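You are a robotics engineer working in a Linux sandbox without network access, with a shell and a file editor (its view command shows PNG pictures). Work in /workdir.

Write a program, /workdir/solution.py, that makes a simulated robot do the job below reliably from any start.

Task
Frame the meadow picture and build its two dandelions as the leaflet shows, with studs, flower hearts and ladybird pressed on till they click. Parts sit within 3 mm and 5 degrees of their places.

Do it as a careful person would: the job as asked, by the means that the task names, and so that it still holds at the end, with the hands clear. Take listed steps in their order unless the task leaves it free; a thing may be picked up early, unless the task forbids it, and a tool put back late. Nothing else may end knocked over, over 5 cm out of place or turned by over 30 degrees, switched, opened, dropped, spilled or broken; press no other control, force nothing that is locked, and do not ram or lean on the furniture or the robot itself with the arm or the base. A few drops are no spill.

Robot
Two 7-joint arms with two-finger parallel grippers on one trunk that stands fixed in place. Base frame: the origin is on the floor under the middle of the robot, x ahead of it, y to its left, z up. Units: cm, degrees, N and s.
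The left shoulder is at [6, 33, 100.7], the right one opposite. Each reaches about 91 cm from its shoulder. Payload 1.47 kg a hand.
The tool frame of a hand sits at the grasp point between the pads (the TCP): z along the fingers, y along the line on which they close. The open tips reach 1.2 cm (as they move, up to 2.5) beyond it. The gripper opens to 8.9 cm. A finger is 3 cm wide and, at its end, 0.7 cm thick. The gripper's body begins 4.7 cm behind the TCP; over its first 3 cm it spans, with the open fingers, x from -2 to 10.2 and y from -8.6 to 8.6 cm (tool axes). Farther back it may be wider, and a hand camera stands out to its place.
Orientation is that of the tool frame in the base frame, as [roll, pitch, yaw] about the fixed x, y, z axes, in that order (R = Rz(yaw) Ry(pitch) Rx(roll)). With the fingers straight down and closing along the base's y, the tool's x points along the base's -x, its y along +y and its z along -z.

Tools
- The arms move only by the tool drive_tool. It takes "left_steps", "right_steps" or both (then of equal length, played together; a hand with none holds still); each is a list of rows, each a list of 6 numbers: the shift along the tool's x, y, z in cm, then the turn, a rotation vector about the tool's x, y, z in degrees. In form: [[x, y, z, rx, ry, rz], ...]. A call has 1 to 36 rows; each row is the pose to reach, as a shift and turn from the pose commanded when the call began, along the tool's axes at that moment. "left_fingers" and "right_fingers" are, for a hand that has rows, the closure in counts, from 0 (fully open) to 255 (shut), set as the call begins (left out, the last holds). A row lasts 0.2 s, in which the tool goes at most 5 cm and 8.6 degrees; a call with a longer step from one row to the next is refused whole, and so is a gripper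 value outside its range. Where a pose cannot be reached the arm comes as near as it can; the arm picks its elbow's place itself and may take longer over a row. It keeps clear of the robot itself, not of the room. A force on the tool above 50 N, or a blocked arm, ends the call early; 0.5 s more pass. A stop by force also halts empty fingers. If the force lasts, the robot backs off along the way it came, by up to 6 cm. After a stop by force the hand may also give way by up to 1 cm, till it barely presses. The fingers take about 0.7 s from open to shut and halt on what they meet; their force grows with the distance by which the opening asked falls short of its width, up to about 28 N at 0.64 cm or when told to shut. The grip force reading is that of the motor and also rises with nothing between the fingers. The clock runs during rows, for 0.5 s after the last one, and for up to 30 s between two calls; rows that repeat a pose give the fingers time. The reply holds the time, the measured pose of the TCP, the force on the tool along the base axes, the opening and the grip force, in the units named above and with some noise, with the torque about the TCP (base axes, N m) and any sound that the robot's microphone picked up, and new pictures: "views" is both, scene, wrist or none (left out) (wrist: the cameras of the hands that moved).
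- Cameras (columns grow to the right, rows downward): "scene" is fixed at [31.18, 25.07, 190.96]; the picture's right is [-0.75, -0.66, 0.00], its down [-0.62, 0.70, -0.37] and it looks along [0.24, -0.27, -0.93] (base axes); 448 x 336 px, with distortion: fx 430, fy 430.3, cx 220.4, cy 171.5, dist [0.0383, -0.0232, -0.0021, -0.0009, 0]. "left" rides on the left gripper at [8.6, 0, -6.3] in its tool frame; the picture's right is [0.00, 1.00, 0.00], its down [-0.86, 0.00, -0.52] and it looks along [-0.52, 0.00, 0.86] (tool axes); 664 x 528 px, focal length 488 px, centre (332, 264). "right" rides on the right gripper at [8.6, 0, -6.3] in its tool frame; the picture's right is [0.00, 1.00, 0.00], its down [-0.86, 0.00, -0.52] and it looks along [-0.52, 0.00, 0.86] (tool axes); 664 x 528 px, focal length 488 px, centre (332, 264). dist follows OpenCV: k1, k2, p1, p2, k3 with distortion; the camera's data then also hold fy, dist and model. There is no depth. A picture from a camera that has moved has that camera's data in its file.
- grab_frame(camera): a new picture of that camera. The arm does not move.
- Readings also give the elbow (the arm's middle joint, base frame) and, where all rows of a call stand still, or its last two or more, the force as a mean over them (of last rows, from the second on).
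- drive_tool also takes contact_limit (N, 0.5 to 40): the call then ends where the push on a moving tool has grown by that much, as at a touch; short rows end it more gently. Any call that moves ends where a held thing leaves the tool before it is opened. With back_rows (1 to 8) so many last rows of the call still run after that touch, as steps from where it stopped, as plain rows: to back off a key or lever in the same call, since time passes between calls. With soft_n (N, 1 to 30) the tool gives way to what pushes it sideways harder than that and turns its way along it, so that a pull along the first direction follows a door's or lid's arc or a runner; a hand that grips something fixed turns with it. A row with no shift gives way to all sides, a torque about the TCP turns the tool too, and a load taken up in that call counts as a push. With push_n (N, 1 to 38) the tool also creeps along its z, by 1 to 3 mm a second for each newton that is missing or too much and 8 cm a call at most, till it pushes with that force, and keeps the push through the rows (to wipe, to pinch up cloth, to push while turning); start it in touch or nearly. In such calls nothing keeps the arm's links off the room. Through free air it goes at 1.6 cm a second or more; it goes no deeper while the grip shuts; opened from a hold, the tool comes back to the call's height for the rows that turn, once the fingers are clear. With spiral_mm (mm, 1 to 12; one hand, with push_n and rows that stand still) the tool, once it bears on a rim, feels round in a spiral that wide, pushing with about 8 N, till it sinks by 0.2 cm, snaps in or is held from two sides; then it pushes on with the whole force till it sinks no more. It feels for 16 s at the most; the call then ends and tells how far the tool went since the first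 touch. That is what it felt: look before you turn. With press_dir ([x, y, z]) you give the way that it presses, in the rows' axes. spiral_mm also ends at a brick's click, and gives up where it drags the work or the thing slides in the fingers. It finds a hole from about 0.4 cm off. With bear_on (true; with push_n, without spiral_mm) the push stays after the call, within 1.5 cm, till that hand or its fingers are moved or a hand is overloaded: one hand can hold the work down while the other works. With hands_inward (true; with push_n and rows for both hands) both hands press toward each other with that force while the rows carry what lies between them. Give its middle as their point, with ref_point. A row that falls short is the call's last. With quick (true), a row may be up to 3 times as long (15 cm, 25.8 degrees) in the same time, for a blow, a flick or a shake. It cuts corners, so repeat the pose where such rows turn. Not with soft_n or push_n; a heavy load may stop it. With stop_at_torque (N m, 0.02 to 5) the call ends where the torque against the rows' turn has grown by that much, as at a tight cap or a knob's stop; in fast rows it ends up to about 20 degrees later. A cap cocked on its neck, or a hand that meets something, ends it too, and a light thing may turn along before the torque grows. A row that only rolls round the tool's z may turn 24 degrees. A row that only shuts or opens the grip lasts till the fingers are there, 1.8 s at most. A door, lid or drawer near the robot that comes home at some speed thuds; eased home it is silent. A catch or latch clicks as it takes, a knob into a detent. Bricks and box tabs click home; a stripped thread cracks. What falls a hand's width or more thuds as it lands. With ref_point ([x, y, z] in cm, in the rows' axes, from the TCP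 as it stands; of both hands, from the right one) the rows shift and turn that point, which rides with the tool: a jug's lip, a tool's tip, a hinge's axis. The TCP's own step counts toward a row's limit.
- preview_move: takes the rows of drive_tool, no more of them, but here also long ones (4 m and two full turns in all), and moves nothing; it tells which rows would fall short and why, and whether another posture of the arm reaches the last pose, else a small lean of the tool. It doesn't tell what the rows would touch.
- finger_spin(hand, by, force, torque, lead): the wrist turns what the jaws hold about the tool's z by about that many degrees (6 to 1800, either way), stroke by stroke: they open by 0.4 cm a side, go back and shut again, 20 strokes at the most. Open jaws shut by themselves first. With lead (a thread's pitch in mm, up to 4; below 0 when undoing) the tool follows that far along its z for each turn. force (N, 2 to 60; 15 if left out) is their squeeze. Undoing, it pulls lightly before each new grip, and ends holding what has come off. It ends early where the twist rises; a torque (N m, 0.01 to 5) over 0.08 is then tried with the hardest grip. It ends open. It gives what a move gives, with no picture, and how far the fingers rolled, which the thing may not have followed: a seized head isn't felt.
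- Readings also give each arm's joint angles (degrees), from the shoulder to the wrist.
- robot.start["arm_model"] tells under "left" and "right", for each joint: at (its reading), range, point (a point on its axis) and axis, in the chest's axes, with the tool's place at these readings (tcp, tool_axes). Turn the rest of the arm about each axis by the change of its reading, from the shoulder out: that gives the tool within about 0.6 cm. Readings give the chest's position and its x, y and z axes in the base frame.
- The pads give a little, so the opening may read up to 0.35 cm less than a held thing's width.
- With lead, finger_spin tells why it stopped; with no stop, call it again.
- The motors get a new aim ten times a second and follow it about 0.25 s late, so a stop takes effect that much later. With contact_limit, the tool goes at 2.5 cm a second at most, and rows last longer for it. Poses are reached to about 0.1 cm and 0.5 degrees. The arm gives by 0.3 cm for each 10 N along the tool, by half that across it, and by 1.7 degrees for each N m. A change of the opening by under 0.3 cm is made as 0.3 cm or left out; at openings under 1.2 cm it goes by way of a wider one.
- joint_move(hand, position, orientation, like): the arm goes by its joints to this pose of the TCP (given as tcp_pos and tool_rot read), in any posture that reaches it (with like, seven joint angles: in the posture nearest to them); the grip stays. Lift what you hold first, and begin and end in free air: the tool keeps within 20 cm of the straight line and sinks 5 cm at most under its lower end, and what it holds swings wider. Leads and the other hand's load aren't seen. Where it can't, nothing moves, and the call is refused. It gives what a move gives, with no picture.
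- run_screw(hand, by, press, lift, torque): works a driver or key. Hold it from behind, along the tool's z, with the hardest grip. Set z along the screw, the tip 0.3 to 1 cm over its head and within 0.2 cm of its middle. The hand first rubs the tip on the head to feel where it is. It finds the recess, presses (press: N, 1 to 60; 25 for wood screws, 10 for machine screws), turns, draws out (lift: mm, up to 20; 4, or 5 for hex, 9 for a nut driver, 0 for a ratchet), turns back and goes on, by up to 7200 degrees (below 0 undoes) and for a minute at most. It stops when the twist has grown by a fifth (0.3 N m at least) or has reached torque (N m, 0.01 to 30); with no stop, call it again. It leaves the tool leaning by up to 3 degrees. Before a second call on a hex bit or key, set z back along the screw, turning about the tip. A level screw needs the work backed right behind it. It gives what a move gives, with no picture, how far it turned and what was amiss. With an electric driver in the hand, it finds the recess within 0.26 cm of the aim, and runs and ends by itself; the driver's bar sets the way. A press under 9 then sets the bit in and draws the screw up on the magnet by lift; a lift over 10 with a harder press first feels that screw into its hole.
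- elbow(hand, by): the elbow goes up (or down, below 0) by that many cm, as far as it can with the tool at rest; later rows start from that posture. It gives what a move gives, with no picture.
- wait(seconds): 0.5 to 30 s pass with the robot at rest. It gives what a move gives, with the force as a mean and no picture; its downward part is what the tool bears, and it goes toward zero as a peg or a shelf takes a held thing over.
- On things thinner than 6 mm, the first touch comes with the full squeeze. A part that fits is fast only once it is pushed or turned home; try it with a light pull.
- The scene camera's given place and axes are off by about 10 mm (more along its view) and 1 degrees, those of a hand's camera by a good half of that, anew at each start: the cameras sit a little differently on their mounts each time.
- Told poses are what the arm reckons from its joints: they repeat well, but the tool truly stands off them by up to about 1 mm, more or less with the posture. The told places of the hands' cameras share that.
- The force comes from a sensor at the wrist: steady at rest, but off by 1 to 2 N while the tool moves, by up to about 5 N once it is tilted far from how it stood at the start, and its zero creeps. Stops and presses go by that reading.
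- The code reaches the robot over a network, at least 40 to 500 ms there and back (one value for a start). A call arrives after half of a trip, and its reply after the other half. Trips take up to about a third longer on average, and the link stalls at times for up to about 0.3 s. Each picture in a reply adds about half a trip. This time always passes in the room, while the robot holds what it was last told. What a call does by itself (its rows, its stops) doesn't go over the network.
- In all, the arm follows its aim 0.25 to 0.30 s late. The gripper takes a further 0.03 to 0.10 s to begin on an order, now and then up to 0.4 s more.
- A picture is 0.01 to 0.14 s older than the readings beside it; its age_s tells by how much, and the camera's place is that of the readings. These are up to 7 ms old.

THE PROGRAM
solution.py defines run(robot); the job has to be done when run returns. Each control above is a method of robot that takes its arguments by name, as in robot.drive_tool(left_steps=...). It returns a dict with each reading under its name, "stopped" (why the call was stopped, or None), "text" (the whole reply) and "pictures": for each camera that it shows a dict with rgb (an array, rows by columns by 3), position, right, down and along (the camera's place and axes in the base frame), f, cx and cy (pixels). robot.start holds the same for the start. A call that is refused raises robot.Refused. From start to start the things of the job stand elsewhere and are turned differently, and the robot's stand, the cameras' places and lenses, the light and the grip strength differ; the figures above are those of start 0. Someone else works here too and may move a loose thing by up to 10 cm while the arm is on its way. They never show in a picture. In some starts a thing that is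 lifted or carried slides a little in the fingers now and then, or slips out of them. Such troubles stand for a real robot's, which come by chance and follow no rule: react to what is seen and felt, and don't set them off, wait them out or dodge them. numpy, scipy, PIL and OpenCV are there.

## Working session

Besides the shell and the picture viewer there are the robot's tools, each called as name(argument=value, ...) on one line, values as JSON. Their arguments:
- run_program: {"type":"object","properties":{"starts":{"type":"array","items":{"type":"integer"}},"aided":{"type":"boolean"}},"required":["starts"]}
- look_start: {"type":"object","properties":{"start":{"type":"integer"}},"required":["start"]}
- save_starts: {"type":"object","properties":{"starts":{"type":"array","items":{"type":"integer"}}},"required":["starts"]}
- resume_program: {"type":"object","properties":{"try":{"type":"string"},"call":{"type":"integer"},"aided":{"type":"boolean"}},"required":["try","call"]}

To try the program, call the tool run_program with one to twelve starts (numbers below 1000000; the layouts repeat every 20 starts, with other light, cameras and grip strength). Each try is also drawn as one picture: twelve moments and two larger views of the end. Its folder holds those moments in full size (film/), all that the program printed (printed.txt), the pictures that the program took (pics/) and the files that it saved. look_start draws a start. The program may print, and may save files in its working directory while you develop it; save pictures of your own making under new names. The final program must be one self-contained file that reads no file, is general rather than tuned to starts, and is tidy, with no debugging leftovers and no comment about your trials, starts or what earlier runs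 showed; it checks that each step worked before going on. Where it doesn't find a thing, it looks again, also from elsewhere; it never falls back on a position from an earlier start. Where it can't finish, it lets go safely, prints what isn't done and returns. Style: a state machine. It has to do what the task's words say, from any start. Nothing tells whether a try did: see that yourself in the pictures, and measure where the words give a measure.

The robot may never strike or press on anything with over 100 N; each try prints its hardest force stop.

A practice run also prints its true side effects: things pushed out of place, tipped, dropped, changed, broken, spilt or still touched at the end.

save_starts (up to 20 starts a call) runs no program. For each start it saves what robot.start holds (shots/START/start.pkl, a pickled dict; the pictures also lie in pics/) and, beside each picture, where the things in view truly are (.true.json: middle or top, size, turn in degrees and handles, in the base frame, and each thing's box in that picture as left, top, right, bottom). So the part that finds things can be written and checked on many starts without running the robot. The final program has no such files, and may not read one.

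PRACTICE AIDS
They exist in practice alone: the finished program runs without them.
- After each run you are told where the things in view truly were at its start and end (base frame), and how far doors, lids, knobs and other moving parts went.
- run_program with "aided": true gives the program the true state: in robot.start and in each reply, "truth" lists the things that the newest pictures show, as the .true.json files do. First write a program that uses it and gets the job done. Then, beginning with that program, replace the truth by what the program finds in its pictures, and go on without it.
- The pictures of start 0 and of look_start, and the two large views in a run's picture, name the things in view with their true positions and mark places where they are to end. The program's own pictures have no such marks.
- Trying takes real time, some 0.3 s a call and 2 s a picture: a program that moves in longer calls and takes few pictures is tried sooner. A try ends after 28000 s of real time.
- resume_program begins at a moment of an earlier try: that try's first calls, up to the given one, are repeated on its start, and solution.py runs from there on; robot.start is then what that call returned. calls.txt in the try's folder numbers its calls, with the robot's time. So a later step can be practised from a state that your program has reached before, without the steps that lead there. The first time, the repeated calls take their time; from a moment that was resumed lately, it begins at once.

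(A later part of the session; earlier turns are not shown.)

```bash
cd /workdir && cat src/a_geometry.py src/b_kit.py
```

```text
"""Frame the meadow picture and build its two dandelions (units: cm, degrees, N).

Each hand calibrates its camera on the picture board and maps the table. Then every
part is found, picked, measured in the fingers together with its peg, set on and checked.
"""
from bisect import insort
from collections import Counter
from contextlib import suppress
from dataclasses import dataclass, field
from enum import Enum, auto
from functools import cache, cached_property
from itertools import islice, product, takewhile

import cv2
import numpy as np
from numpy.linalg import inv, norm
from scipy.ndimage import gaussian_filter1d
from scipy.spatial import ConvexHull
from scipy.spatial.transform import Rotation


# ---------------------------------------------------------------- geometry

X, Y, Z = np.eye(3)
FINGERS_DOWN = np.diag([-1.0, 1.0, -1.0, 1.0])


def frame(place=(0, 0, 0), turn=(0, 0, 0)):
    """A pose from a place and a rotation vector."""
    pose = np.eye(4)
    pose[:3, :3] = Rotation.from_rotvec(turn, degrees=True).as_matrix()
    pose[:3, 3] = place
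    return pose


def flat(place, yaw=0.0):
    return frame(place, Z * yaw)


def apply(pose, points):
    return np.asarray(points, float) @ pose[:3, :3].T + pose[:3, 3]


def at(pose):
    return pose[:3, 3]


def shifted(pose, by):
    return frame(by) @ pose


def placed(pose, place):
    return shifted(pose, np.asarray(place) - at(pose))


def turn_of(pose):
    return Rotation.from_matrix(pose[:3, :3]).as_rotvec(degrees=True)


def bearing(vector):
    return np.degrees(np.arctan2(vector[1], vector[0]))


def wrap(angle, period=360.0):
    return (angle + period / 2) % period - period / 2


def lean_of(pose):
    """The shortest turn that takes the vertical to the pose's z axis."""
    axis = np.cross(Z, pose[:3, 2])
    angle = np.degrees(np.arctan2(norm(axis), pose[2, 2]))
    return angle * (axis / norm(axis) if norm(axis) > 1e-9 else Y)


def yaw_of(pose):
    return bearing((frame(turn=-lean_of(pose)) @ pose)[:2, 0])


def tool_pose(place, yaw, lean=(0, 0, 0)):
    """Fingers down, the camera looking toward yaw; then the whole hand leant."""
    return frame(place, lean) @ flat((0, 0, 0), yaw) @ FINGERS_DOWN


def circle(radius, z, middle=(0, 0), corners=32):
    angle = np.linspace(0, 2 * np.pi, corners + 1)
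    return np.c_[middle[0] + radius * np.cos(angle), middle[1] + radius * np.sin(angle),
                 np.full(corners + 1, z)]


class Solid:
    """A convex body that knows its outline and what it hides."""

    def __init__(self, points):
        self.points = points = np.asarray(points, float)
        hull = ConvexHull(points)
        self.planes = np.unique(hull.equations.round(4), axis=0)
        self.middle = (points.min(0) + points.max(0)) / 2
        self.radius = norm(points - self.middle, axis=1).max()
        face, corner = np.divmod(np.arange(hull.simplices.size), 3)
        other = hull.neighbors[face, corner]
        bend = np.sum(hull.equations[face, :3] * hull.equations[other, :3], axis=1)
        keep = (face < other) & (bend < 1 - 1e-6)
        face, corner, other = face[keep], corner[keep], other[keep]
        self.ends = np.stack([points[hull.simplices[face, (corner + k) % 3]] for k in (1, 2)], 1)
        self.faces = np.stack([hull.equations[face], hull.equations[other]], 1)
        self.sharp = bend[keep] < 0.1

    def edges(self, eye):
        front = self.faces @ np.r_[eye, 1] > 0
        return self.ends[(front[:, 0] != front[:, 1]) | (self.sharp & front[:, 0])]

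    def hides(self, points, eye, grow):
        ray = eye - points
        ray /= norm(ray, axis=1)[:, None]
        near = norm(np.cross(self.middle - points, ray), axis=1) < self.radius + 2 * abs(grow)
        height = points[near] @ self.planes[:, :3].T + self.planes[:, 3] - grow
        rate = ray[near] @ self.planes[:, :3].T + 1e-12
        enters = np.where(rate < 0, -height / rate, -np.inf).max(1, initial=0.05)
        leaves = np.where(rate > 0, -height / rate, np.inf).min(1, initial=np.inf)
        near[near] = enters < leaves
        return near


def box(x, y, z):
    return Solid(list(product(x, y, z)))


def turned(profile, middle=(0, 0), corners=32):
    return Solid(np.vstack([circle(r, z, middle, corners)[:-1] for r, z in profile]))


def lattice(ranges, step):
    axes = [np.linspace(a, b, int(np.ceil(abs(b - a) / step)) + 1) for a, b in ranges]
    return np.array(list(product(*axes)))


@dataclass
class Shape:
    """What a thing looks like."""
    solids: list = field(default_factory=list)    # bodies with a clean outline
    marks: list = field(default_factory=list)     # loops on them, anticlockwise from outside
    ragged: list = field(default_factory=list)    # bodies that only hide
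    blanks: list = field(default_factory=list)    # points at which it shows no edge

    def __add__(self, other):
        return Shape(self.solids + other.solids, self.marks + other.marks,
                     self.ragged + other.ragged)

    def moved(self, pose):
        return Shape([Solid(apply(pose, s.points)) for s in self.solids],
                     [apply(pose, mark) for mark in self.marks],
                     [Solid(apply(pose, s.points)) for s in self.ragged])

    @cached_property
    def points(self):
        return np.vstack([solid.points for solid in self.solids + self.ragged])

    def filling(self, step):
        """Points throughout the bodies."""
        points = lattice(zip(self.points.min(0) + 0.2, self.points.max(0) - 0.2), step)
        depths = [(points @ s.planes[:, :3].T + s.planes[:, 3]).max(1) for s in self.solids + self.ragged]
        return points[np.min(depths, axis=0) < -0.05]

    def edges(self, eye):
        found = [solid.edges(eye) for solid in self.solids]
        found += [np.stack([m[:-1], m[1:]], 1) for m in self.marks
                  if np.cross(m[1] - m[0], m[2] - m[1]) @ (eye - m[0]) > 0]
        return np.vstack(found) if found else np.zeros((0, 2, 3))

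    def cover(self, pose, grow=-0.01):
        return [(solid, pose, grow) for solid in self.solids + self.ragged]



# ---------------------------------------------------------------- the kit

SLAB_TOP, PANEL_TOP, LAYER, PEG_STUB = 1.2, 1.7, 0.9, 0.85
FRAME_TOP = SLAB_TOP + 2 * LAYER
CORNERS = [(-8.7, -11.7), (8.7, -11.7), (-8.7, 11.7), (8.7, 11.7)]
LEFT_FLOWER, RIGHT_FLOWER, LADYBIRD_PEG = (2.2, 5.2), (3.0, -3.0), (-3.6, -7.0)


def peg(middle, foot, seat):
    top = seat + PEG_STUB
    return turned([(0.29, foot), (0.29, top - 0.13), (0.2, top)], middle, 16)


PEGS = Shape([peg(LADYBIRD_PEG, PANEL_TOP, PANEL_TOP)]
             + [peg(m, SLAB_TOP, FRAME_TOP) for m in CORNERS]
             + [peg(m, PANEL_TOP, PANEL_TOP + 3 * LAYER) for m in (LEFT_FLOWER, RIGHT_FLOWER)])
BOARD = Shape([box((-9.97, 9.97), (-12.97, 12.97), (0, SLAB_TOP)),
               box((-7.18, 7.18), (-10.18, 10.18), (SLAB_TOP, PANEL_TOP))] + PEGS.solids)


@dataclass(eq=False)
class Kind:
    """A kind of part. Its origin is the middle of its underside, its x along its length."""
    name: str
    shape: Shape
    skin: np.ndarray     # points on its upper side
    tint: tuple          # its colour against the table's, as View.tints gives it
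    width: float
    height: float
    length: float
    period: float        # the turn after which it is alike again; 0 if it is round
    clicks: bool = False
    holes: tuple = ((0, 0, 0),)    # where the pegs go in

    @property
    def is_rail(self):
        return self.length > self.width

    @property
    def middle(self):
        return Z * self.height / 2

    def likeness(self, tints):
        spread = (0.22, 0.27, 0.5) if self.is_rail else (0.08 + 0.15 * abs(self.tint[0]), 0.22, 0.4)
        return np.exp(-0.5 * np.sum(((tints - self.tint) / spread) ** 2, axis=-1))

    def alike(self, pose):
        """The poses that the part can't be told from."""
        return [pose @ flat((0, 0, 0), turn) for turn in np.arange(0, 360, self.period or 15)]


def rail(name, length, tongue):
    hole, top = length / 2 - 1.3, 2 * LAYER
    body = hole - 1.37
    solids = [box((-body, body), (-1.29, 1.29), (0, top))]
    solids += [box((s * body, s * length / 2), (-1.29, 1.29), tongue) for s in (1, -1)]
    marks = [circle(0.405, z, (s * hole, 0))[::way] for s in (1, -1) for z, way in zip(tongue, (-1, 1))]
    skin = lattice([(-hole + 1.5, hole - 1.5), (-0.7, 0.7), (top, top)], 1.4)
    return Kind(name, Shape(solids, marks), skin, (0.6, 0.6, -0.6), 2.6, top, length, 180,
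                holes=((hole, 0, tongue[0]), (-hole, 0, tongue[0])))


def ring(name, width, tint):
    body = turned([(width / 2, 0), (width / 2, 0.55), (0.8, LAYER)])
    skin = np.vstack([circle(share * width, 0.75, corners=20) for share in (0.26, 0.36)])
    shape = Shape([], [circle(0.368, LAYER)], [body], list(circle(0.75, LAYER, corners=16)))
    return Kind(name, shape, skin, tint, width, LAYER, width, 0)


def cap(name, width, wall, height, tint, period=0):
    arc = np.radians(np.arange(0, 90, 14.5))
    dome = zip(width / 2 * np.cos(arc), wall + (height - wall) * np.sin(arc))
    body = turned([(width / 2 - 0.08, 0), (width / 2, 0.08), *dome])
    skin = np.vstack([circle(share * width, wall, corners=20) for share in (0.15, 0.32)])
    shape = Shape([body], [circle(0.37, 0)[::-1]])
    return Kind(name, shape, skin, tint, width, height, width, period, clicks=True)


LONG_RAIL = rail("long rail", 26, (0, LAYER))
SHORT_RAIL = rail("short rail", 20, (LAYER, 2 * LAYER))
CALYX = ring("calyx", 5.5, (-0.11, 0.27, -0.25))
YELLOW_RING = ring("yellow wide ring", 4.7, (0.35, 0.19, 0.2))
WHITE_RING = ring("white wide ring", 4.7, (0.23, 0.98, 0.3))
ORANGE_RING = ring("orange small ring", 3.3, (0.57, 0.27, 0.0))
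GREY_RING = ring("grey small ring", 3.3, (0.22, 0.98, 0.0))
STUD = cap("stud", 1.9, 0.92, 1.406, (0.5, 0.19, -0.15))
YELLOW_HEART = cap("yellow heart", 2.0, 1.03, 1.48, (0.35, 0.15, 0.2))
BROWN_HEART = cap("brown heart", 2.0, 1.03, 1.485, (0.55, 0.47, -0.72))
LADYBIRD = cap("ladybird", 2.2, 1.0, 1.7, (1.75, 0.58, -1.25), 360)
LADYBIRD.shape.ragged.append(turned([(0.45, 0.05), (0.45, 0.85)], (1.0, 0), 12))


@dataclass(eq=False)
class Step:
    """A part's seat on the board, as the leaflet shows it."""
    kind: Kind
    seat: np.ndarray
    where: str

    def __str__(self):
        return f"{self.kind.name} ({self.where})"

    @cached_property
    def pegs(self):
        return Shape([min(PEGS.solids, key=lambda solid: norm(solid.middle[:2] - hole[:2]))
                      for hole in apply(self.seat, self.kind.holes)])

    @property
    def depth(self):
        """How far the part sinks from the peg's tip to its seat."""
        return self.pegs.points[:, 2].max() - apply(self.seat, self.kind.holes[0])[2]

    @cached_property
    def shape(self):
        return self.kind.shape.moved(self.seat)


def flower_steps(layer, left, right):
    z = PANEL_TOP + layer * LAYER
    return [Step(left, flat((*LEFT_FLOWER, z)), "left flower"),
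            Step(right, flat((*RIGHT_FLOWER, z)), "right flower")]


LEAFLET = ([Step(LONG_RAIL, flat((-8.7, 0, SLAB_TOP), 90), "near side"),
            Step(LONG_RAIL, flat((8.7, 0, SLAB_TOP), 90), "far side"),
            Step(SHORT_RAIL, flat((0, -11.7, SLAB_TOP)), "right side"),
            Step(SHORT_RAIL, flat((0, 11.7, SLAB_TOP)), "left side")]
           + [Step(STUD, flat((*corner, FRAME_TOP)), where + " corner") for corner, where
              in zip(CORNERS, ("near right", "far right", "near left", "far left"))]
           + flower_steps(0, CALYX, CALYX)
           + flower_steps(1, YELLOW_RING, WHITE_RING)
           + flower_steps(2, ORANGE_RING, GREY_RING)
           + flower_steps(3, YELLOW_HEART, BROWN_HEART)
           + [Step(LADYBIRD, flat((*LADYBIRD_PEG, PANEL_TOP), -90), "meadow")])
KINDS = list(dict.fromkeys(step.kind for step in LEAFLET))
```

```bash
cd /workdir && cat src/c_view.py
```

```text
# ---------------------------------------------------------------- pictures

class View:
    """A hand camera's picture, with the poses of camera and tool."""

    def __init__(self, hand, picture):
        self.hand, self.width = hand, hand.width
        self.rgb = np.asarray(picture["rgb"], np.uint8)
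        self.size = np.array(self.rgb.shape[1::-1])
        self.focal, self.centre = picture["f"], np.array([picture["cx"], picture["cy"]])
        self.tool = placed(camera_pose(picture) @ inv(hand.mount), at(hand.pose))
        self.told = self.tool @ hand.mount

    @property
    def pose(self):
        return self.told @ self.hand.camera_error

    def project(self, points):
        seen = apply(inv(self.pose), points)
        return seen[..., :2] / np.maximum(seen[..., 2:], 0.1) * self.focal + self.centre

    def inside(self, pixels, border=4):
        return ((pixels > border) & (pixels < self.size - 1 - border)).all(-1)

    @cached_property
    def smooth(self):
        return cv2.GaussianBlur(self.rgb.astype(np.float32), None, 1.0)

    @cached_property
    def tints(self):
        """The colours against those of the table nearby."""
        logs = np.log(self.smooth + 8)
        base = np.log(self.hand.table_colour + 8)
        for _ in range(2):
            bare = is_bare(tint(logs - base))
            base = np.median(logs[bare], axis=0) if bare.any() else base
        sums = np.dstack([logs * bare[..., None], bare]).astype(np.float32)[::4, ::4]
        sums = cv2.GaussianBlur(sums, None, 12) + 0.02 * np.r_[base, 1] * (bare.mean() + 0.01)
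        sums = cv2.resize(sums, tuple(self.size))
        return tint(logs - sums[..., :3] / sums[..., 3:])

    def share(self, test, points, cover):
        """The mean of a test of the tints at the shown ones of these points; NaN if few are."""
        pixels = self.project(points[self.shows(points, cover)])
        return test(sample(self.tints, pixels[None])).mean() if len(pixels) > 3 else np.nan

    def fingers(self):
        return finger_shape(self.width).cover(self.tool, 0.12 + self.hand.doubt)

    def shows(self, points, cover):
        """Which points are in the picture and behind neither the fingers nor the cover."""
        seen = self.inside(self.project(points))
        for solid, pose, grow in self.fingers() + cover:
            back = inv(pose)
            seen[seen] = ~solid.hides(apply(back, points[seen]), apply(back, at(self.pose)), grow)
        return seen

    def mask(self, cover, margin):
        """The pixels that the cover takes up, and a margin of pixels round them."""
        mask = np.zeros(self.rgb.shape[:2], np.uint8)
        for solid, pose, _ in cover:
            outline = self.project(apply(pose, solid.points)).clip(-5000, 5000)
            cv2.fillConvexPoly(mask, cv2.convexHull(outline.astype(np.int32)), 1)
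        return cv2.dilate(mask, np.ones((3, 3)), iterations=int(margin)) > 0

    def contour(self, shape, pose, cover, count=500):
        """Points on the visible edges of a shape, and the edges' normals in the picture."""
        ends = apply(pose, shape.edges(apply(inv(pose), at(self.pose))))
        ends = ends[(apply(inv(self.pose), ends)[..., 2] > 1).any(1)]
        along = np.diff(self.project(ends), axis=1)[:, 0]
        length = np.clip(norm(along, axis=1), 1e-6, 1200)
        run = np.r_[0, np.cumsum(length)]
        spacing = np.clip(run[-1] / count, 1.5, 6)
        stops = np.arange(spacing / 2, run[-1], spacing)
        edge = np.searchsorted(run, stops) - 1
        share = ((stops - run[edge]) / length[edge])[:, None]
        points = ends[edge, 0] * (1 - share) + ends[edge, 1] * share
        step = ends[edge, 1] - ends[edge, 0]
        along = self.project(points + 1e-3 * step) - self.project(points)
        normals = along[:, ::-1] * (-1, 1) / (norm(along, axis=1)[:, None] + 1e-12)
        seen = self.shows(points, shape.cover(pose) + cover)
        return points[seen], normals[seen]

    def flow(self, points, twists, origin):
        """How the points' pixels move for one unit of each twist (shift, turn) about origin."""
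        spin = np.radians(twists[:, 3:])
        moves = twists[:, None, :3] + np.cross(spin[:, None], points - origin)
        return (self.project(points + 1e-3 * moves) - self.project(points)) * 1e3

    @cached_property
    def edge_fields(self):
        """Structure tensors of the colour gradient against the local brightness, by blur."""
        fields = {}
        for blur in (3, 1.5):
            image = cv2.GaussianBlur(self.rgb.astype(np.float32), None, blur)
            level = cv2.GaussianBlur(image, None, 4) + 14
            dv, du = [g * blur / level for g in np.gradient(image, axis=(0, 1))]
            fields[blur] = np.stack([du * du, du * dv, dv * dv], -1).sum(2)
        return fields

    def nearest_edges(self, pixels, normals, reach):
        """The offset along each normal to the likeliest edge, and whether there is one."""
        if not len(pixels):
            return np.zeros(0), np.zeros(0, bool)
        offsets = np.arange(-reach - 3, reach + 3.01, 0.5)
        line = pixels[:, None] + offsets[:, None] * normals[:, None]
        aside = (normals[:, ::-1] * (1, -1))[:, None]
        profile = np.mean([sample(self.rgb, line + k * aside) for k in (-1.5, 0, 1.5)], axis=0)
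        slope = 2 * gaussian_filter1d(profile, 1.8, axis=1, order=1)
        strength = norm(slope / (profile.mean(1, keepdims=True) + 14), axis=2)
        before, here, after = strength[:, 5:-7], strength[:, 6:-6], strength[:, 7:-5]
        peak = (here >= before) & (here > after) & (here > 0.025)
        best = (peak * np.sqrt(here) * np.exp(-(offsets[6:-6] / reach) ** 2)).argmax(1)
        before, here, after, peak = (a[np.arange(len(best)), best]
                                     for a in (before, here, after, peak))
        between = 0.25 * (before - after) / np.minimum(before - 2 * here + after, -1e-9)
        return np.where(peak, offsets[6:-6][best] + between, 0), peak


def sample(image, pixels):
    return cv2.remap(image.astype(np.float32), pixels.astype(np.float32), None, cv2.INTER_LINEAR,
                     borderMode=cv2.BORDER_REPLICATE)


def tint(logs):
    """Redness, blueness and lightness from the logarithm of a ratio of colours."""
    red, green, blue = np.moveaxis(logs, -1, 0)
    return np.stack([red - green, np.exp(blue - green), green], -1)


def is_bare(tints):
    """Where the tints are those of the table, lit or in shadow."""
    red, blue, light = np.moveaxis(tints, -1, 0)
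    dark = np.clip(-light, 0, 1)
    return ((red > -0.3) & (red < 0.1 + 0.08 * dark) & (light > -1.3)
            & (blue > 0.85 - 0.35 * dark) & (blue < 1.3))


def camera_pose(picture):
    axes = np.c_[picture["right"], picture["down"], picture["along"]]
    return frame(picture["position"], Rotation.from_matrix(axes).as_rotvec(degrees=True))


def freedoms(shifts=(), turns=(), pivot=(0, 0, 0)):
    """Twists, each as long as the doubt along it."""
    return np.array([np.r_[s, 0, 0, 0] for s in shifts]
                    + [np.r_[np.cross(pivot, np.radians(t)), t] for t in turns])


def twisted(pose, twist, origin):
    return frame(origin + twist[:3], twist[3:]) @ frame(-origin) @ pose


def search(view, shape, pose, free, cover):
    """Coarse fit: the pose within the freedoms whose contour lies best on the picture's edges."""
    points, normals = view.contour(shape, pose, cover)
    if len(points) < 8:
        return pose
    every = len(points) // 300 + 1
    blanks = apply(pose, np.reshape(shape.blanks, (-1, 3)))
    points = np.vstack([points[::every], blanks])
    nu, nv = np.vstack([normals[::every], np.zeros((len(blanks), 2))]).T
    edge = np.hypot(nu, nv) > 0
    weights = np.where(edge, 1 / edge.sum(), -0.7 / max(len(blanks), 1))
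    pixels, flow = view.project(points), view.flow(points, free, at(pose))
    chance = np.random.default_rng(0)
    parents = np.zeros((1, len(free)))
    for spread, blur, count in ((1.1, 3, 2500), (0.35, 3, 1200), (0.15, 1.5, 1200), (0.05, 1.5, 600)):
        trials = np.vstack([parents, parents[chance.integers(len(parents), size=count)]
                            + spread * chance.normal(size=(count, len(free)))])
        u, v = np.moveaxis(np.rint(pixels + np.tensordot(trials, flow, 1)).astype(int)
                           .clip(0, view.size - 1), -1, 0)
        uu, uv, vv = np.moveaxis(view.edge_fields[blur][v, u], -1, 0)
        across = np.maximum(uu * nu * nu + 2 * uv * nu * nv + vv * nv * nv, 0)
        along = np.sqrt(np.maximum(uu + vv - across, 0))
        strength = np.where(edge, np.maximum(np.sqrt(across) - along, 0), along)
        score = strength / (strength + 0.08) @ weights - 0.004 * (trials ** 2).sum(1)
        parents = trials[np.argsort(-score)[:12]]
    return twisted(pose, parents[0] @ free, at(pose))


def edge_rows(view, shape, pose, cover, reach):
    """The contour's points, normals, offsets to the picture's edges and robust weights."""
    points, normals = view.contour(shape, pose, cover)
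    offsets, found = view.nearest_edges(view.project(points), normals, reach)
    return points, normals, offsets, found / (1 + (2.5 * offsets / reach) ** 2) ** 2


def refine(views, shape, pose, free, cover, reaches=(5, 3, 2, 2), expected=None):
    """Fine fit. Gives the pose and the share of its contour that lies on edges."""
    expected = pose if expected is None else expected
    origin = at(expected)
    change = pose @ inv(expected)
    amounts = np.r_[apply(change, origin) - origin, turn_of(change)] @ np.linalg.pinv(free)
    for reach in reaches:
        rows = []
        for view in views:
            points, normals, offsets, weights = edge_rows(view, shape, pose, cover, reach)
            rows.append((np.sum(view.flow(points, free, at(pose)) * normals, axis=2), offsets, weights))
        rates, offsets, weights = (np.hstack(column) for column in zip(*rows))
        if len(offsets) < 8:
            return pose, 0.0
        weights = weights * 32 / np.sqrt(len(offsets)) / reach ** 2
        amounts += np.linalg.solve(rates * weights @ rates.T + np.eye(len(free)),
                                   rates @ (weights * offsets) - amounts)
        pose = twisted(expected, amounts @ free, origin)
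    return pose, float(np.mean((weights > 0) & (np.abs(offsets) < 1.3)))


def fit(view, shape, pose, free, cover, reaches=(5, 3, 2, 2)):
    return refine([view], shape, search(view, shape, pose, free, cover), free, cover, reaches, pose)


def fit_camera(hand, views, board, table_known):
    """Fits the hand camera's mounting and the board's pose to all views at once."""
    ways = freedoms([X, Y, Z * (0.001 if table_known else 3)], [Z])
    doubt = np.array([0.6, 0.6, 1.3, 0.7, 0.7, 0.7])
    loose = freedoms([X * 0.9, Y * 0.9, Z * 0.9], [Z * 0.7])
    matches = [refine([v], BOARD, search(v, BOARD, board, loose, []), freedoms(np.eye(3), np.eye(3)),
                      [], (6, 4, 3, 2)) for v in views]
    good = [(v, inv(v.pose) @ pose) for v, (pose, support) in zip(views, matches) if support > 0.55]
    sights = []
    for view, seen in good:
        pose = view.pose @ seen
        points, normals, offsets, weights = edge_rows(view, BOARD, pose, [], 2)
        sights.append((view, apply(inv(pose), points), normals,
                       np.sum(view.project(points) * normals, axis=1) + offsets, weights))
    for _ in range(6):
        error = np.r_[at(hand.camera_error), turn_of(hand.camera_error)]
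        stiffness = np.r_[1 / doubt ** 2, np.ones(4)]
        matrix, vector = np.diag(stiffness), -stiffness * np.r_[error, np.zeros(4)]
        for view, points, normals, lines, weights in sights:
            points = apply(board, points)
            axes = view.pose[:3, :3].T
            flow = np.vstack([-view.flow(points, freedoms(axes, axes), at(view.pose)),
                              view.flow(points, ways, at(board))])
            rates = np.sum(flow * normals, axis=2)
            matrix += rates * weights @ rates.T
            vector += rates @ (weights * (lines - np.sum(view.project(points) * normals, axis=1)))
        step = np.linalg.solve(matrix, vector)
        hand.camera_error = hand.camera_error @ frame(step[:3], step[3:6])
        board = twisted(board, step[6:] @ ways, at(board))
    misses = [np.average(np.abs(lines - np.sum(view.project(apply(board, points)) * normals, 1)),
                         weights=weights) for view, points, normals, lines, weights in sights]
    log("cal", misses, at(board), yaw_of(board), at(hand.camera_error))
    if len(misses) < len(views) - 1 or max(misses) > 1.2:
        raise Trouble("the pictures of the board don't agree")
    return board


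def ladybird_facing(view, pose):
    """The ladybird's pose, turned so that its seam, spots and head lie as in the picture."""
    arc, angle = np.radians(np.arange(5, 80, 6))[:, None], np.radians(np.arange(360))
    x, y = 1.1 * np.cos(arc) * np.cos(angle), 1.1 * np.cos(arc) * np.sin(angle)
    z = np.broadcast_to(1 + 0.7 * np.sin(arc), x.shape)
    spots = np.minimum(np.hypot(abs(x) - 0.36, abs(y) - 0.5), np.hypot(x, abs(y) - 0.97) + (z < 1.1))
    black = (spots < 0.17) | (abs(y) < 0.045)
    points = apply(pose, np.dstack([x, y, z]))
    normals = np.dstack([x, y, (z - 1) * (1.1 / 0.7) ** 2]) @ pose[:3, :3].T
    rays = at(view.pose) - points
    facing = np.sum(normals * rays, axis=2) / norm(normals, axis=2) / norm(rays, axis=2)
    seen = (facing > 0.3) & view.shows(points.reshape(-1, 3), []).reshape(x.shape)
    if seen.sum() < 100:
        return pose
    red = sample(view.rgb[..., 0], view.project(points))
    dark = np.clip(1 - red / (np.median(red[seen]) + 1), 0, 1)
    weights = seen * facing * np.cos(arc) * (dark - 0.35)
    pose = pose @ flat((0, 0, 0), max(range(-90, 90),
                                      key=lambda k: np.sum(weights * np.roll(black, k, axis=1))))
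    eye = apply(inv(pose), at(view.pose))
    if abs(eye[0]) < abs(eye[1]):
        return pose
    near_end = lattice([(1.1 * np.sign(eye[0]),) * 2, (-0.25, 0.25), (0.5, 0.7)], 0.1)
    end, body = (np.median(sample(view.tints[..., 0], view.project(p[None])))
                 for p in (apply(pose, near_end), points[seen]))
    return pose if (end < 0.55 * body) == (eye[0] > 0) else pose @ flat((0, 0, 0), 180)


def held_pose(view, kind, grip):
    """The held part's pose, which may have slid or pivoted between the pads; or None."""
    expected, side = view.tool @ grip, view.tool[:3, 1]
    ray = at(view.tool) - at(view.pose)
    ray, across = ray / norm(ray), np.cross(ray, side) / norm(ray)
    if kind.is_rail:
        length, up = expected[:3, 0], np.cross(expected[:3, 0], side)
        free = freedoms([length * 0.3, side * 0.15, up * 0.15], [side * 3, up * 0.4, length * 0.5],
                        at(view.tool) - at(expected))
    else:
        free = freedoms([across * 0.3, side * 0.06, ray * 0.01], [side / 2])
    pose, support = fit(view, kind.shape, expected, free, [])
    slid = kind.clicks and abs(across @ (at(pose) - at(expected))) > 0.17
    if slid or support < 0.8:
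        free = np.vstack([free, freedoms([ray * 0.1])]) if slid else free
        pose, support = fit(view, kind.shape, pose, free, [])
    log("grip", support, at(inv(view.tool) @ pose) - at(grip), turn_of(inv(view.tool @ grip) @ pose))
    if support < 0.6:
        return None
    if kind.is_rail:
        return refine([view], Shape(marks=kind.shape.marks), pose, freedoms([length * 0.05]), [], (3, 2))[0]
    return ladybird_facing(view, pose) if kind is LADYBIRD else pose


# ---------------------------------------------------------------- maps

class Grid:
    """The table's plane as an array: rows along x, columns along y."""
    CORNER, SPAN = np.array([14.0, -85.0]), (100, 160)

    def __init__(self, per_cm):
        self.per_cm = per_cm
        self.shape = tuple(int(s * per_cm) for s in self.SPAN)
        self.xy = self.place(np.moveaxis(np.indices(self.shape), 0, -1))

    def place(self, cells):
        return self.CORNER + np.asarray(cells) / self.per_cm

    def cells(self, points):
        cells = np.rint((np.asarray(points)[..., :2] - self.CORNER) * self.per_cm).astype(int)
        return cells.clip(0, np.array(self.shape) - 1)

    def read(self, array, points):
        cells = self.cells(points)
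        return array[cells[..., 0], cells[..., 1]]

    def stamp(self, points, margin=0.0):
        """The cells under the points' convex hull, or within the margin of it."""
        mask = np.zeros(self.shape, np.uint8)
        outline = cv2.convexHull(np.ascontiguousarray(self.cells(points)[:, ::-1], np.int32))
        cv2.polylines(mask, [outline], True, 1, max(1, round(2 * margin * self.per_cm)))
        return cv2.fillConvexPoly(mask, outline, 1) > 0

    def disc(self, radius, size=0):
        reach = int(np.ceil(max(radius, size) * self.per_cm))
        return np.hypot(*np.indices((2 * reach + 1,) * 2) - reach) <= radius * self.per_cm + 0.1

    def oblong(self, half, yaw, size):
        reach = int(size * self.per_cm)
        x, y = (np.indices((2 * reach + 1,) * 2) - reach) / self.per_cm
        c, s = np.cos(np.radians(yaw)), np.sin(np.radians(yaw))
        return (np.abs(x * c + y * s) <= half[0]) & (np.abs(y * c - x * s) <= half[1])

    def morph(self, array, operation, radius):
        return cv2.morphologyEx(array.astype(np.float32), operation,
                                self.disc(radius).astype(np.uint8)).astype(array.dtype)

    def from_above(self, view, z, cover=()):
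        """The pixel of each cell on the level z, and whether the view shows it."""
        pixels = view.project(np.dstack([self.xy, np.full(self.shape, z)]))
        hidden = view.mask(view.fingers(), 6 + 50 * view.hand.doubt) | view.mask(cover, 2)
        return pixels, view.inside(pixels, 2) & (sample(hidden, pixels) < 0.5)


COARSE, FINE = Grid(2), Grid(4)


def mean_under(values, seen, kernel, least):
    """The mean of the seen values under a kernel, NaN where too little of it is seen."""
    kernel = kernel.astype(np.float32) / kernel.sum()
    total, share = np.moveaxis(cv2.filter2D(np.dstack([values * seen, seen]).astype(np.float32), -1,
                                            kernel, borderType=cv2.BORDER_CONSTANT), -1, 0)
    return np.where(share > least, total / np.maximum(share, least), np.nan)


def spot_board(view, shape, levels, cover):
    """The board's pose by its warm-coloured border, checked on its edges; or None."""
    best = (0.2, None)
    for z in levels:
        pixels, seen = COARSE.from_above(view, z + PANEL_TOP, cover)
        if seen.sum() < 1000:
            continue
        colours = sample(view.smooth, pixels)
        warmth = (colours[..., 0] - colours[..., 2]) / np.median(colours[seen][:, 1])
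        for yaw in range(-30, 31, 5):
            outer, edge, window, core = (COARSE.oblong((10 + d, 13 + d), yaw, 19)
                                         for d in (1.6, 0, -2.7, -4.3))
            score = np.nan_to_num(mean_under(warmth, seen, edge & ~window, 0.7) - np.maximum(
                mean_under(warmth, seen, outer & ~edge, 0.5),
                mean_under(warmth, seen, window & ~core, 0.7)))
            cell = np.unravel_index(score.argmax(), score.shape)
            if score[cell] > best[0]:
                best = (score[cell], flat(np.r_[COARSE.place(cell), z], yaw))
    if best[1] is None:
        return None
    free = freedoms([X * 0.6, Y * 0.6, (at(best[1]) - at(view.pose)) * 0.05], [Z * 2.5])
    pose = fit(view, shape, best[1], free, cover)[0]
    pose, support = refine([view], shape, pose, np.vstack([free, freedoms(turns=[X, Y])]), cover)
    return flat(at(pose), yaw_of(pose)) if support > 0.6 else None
```

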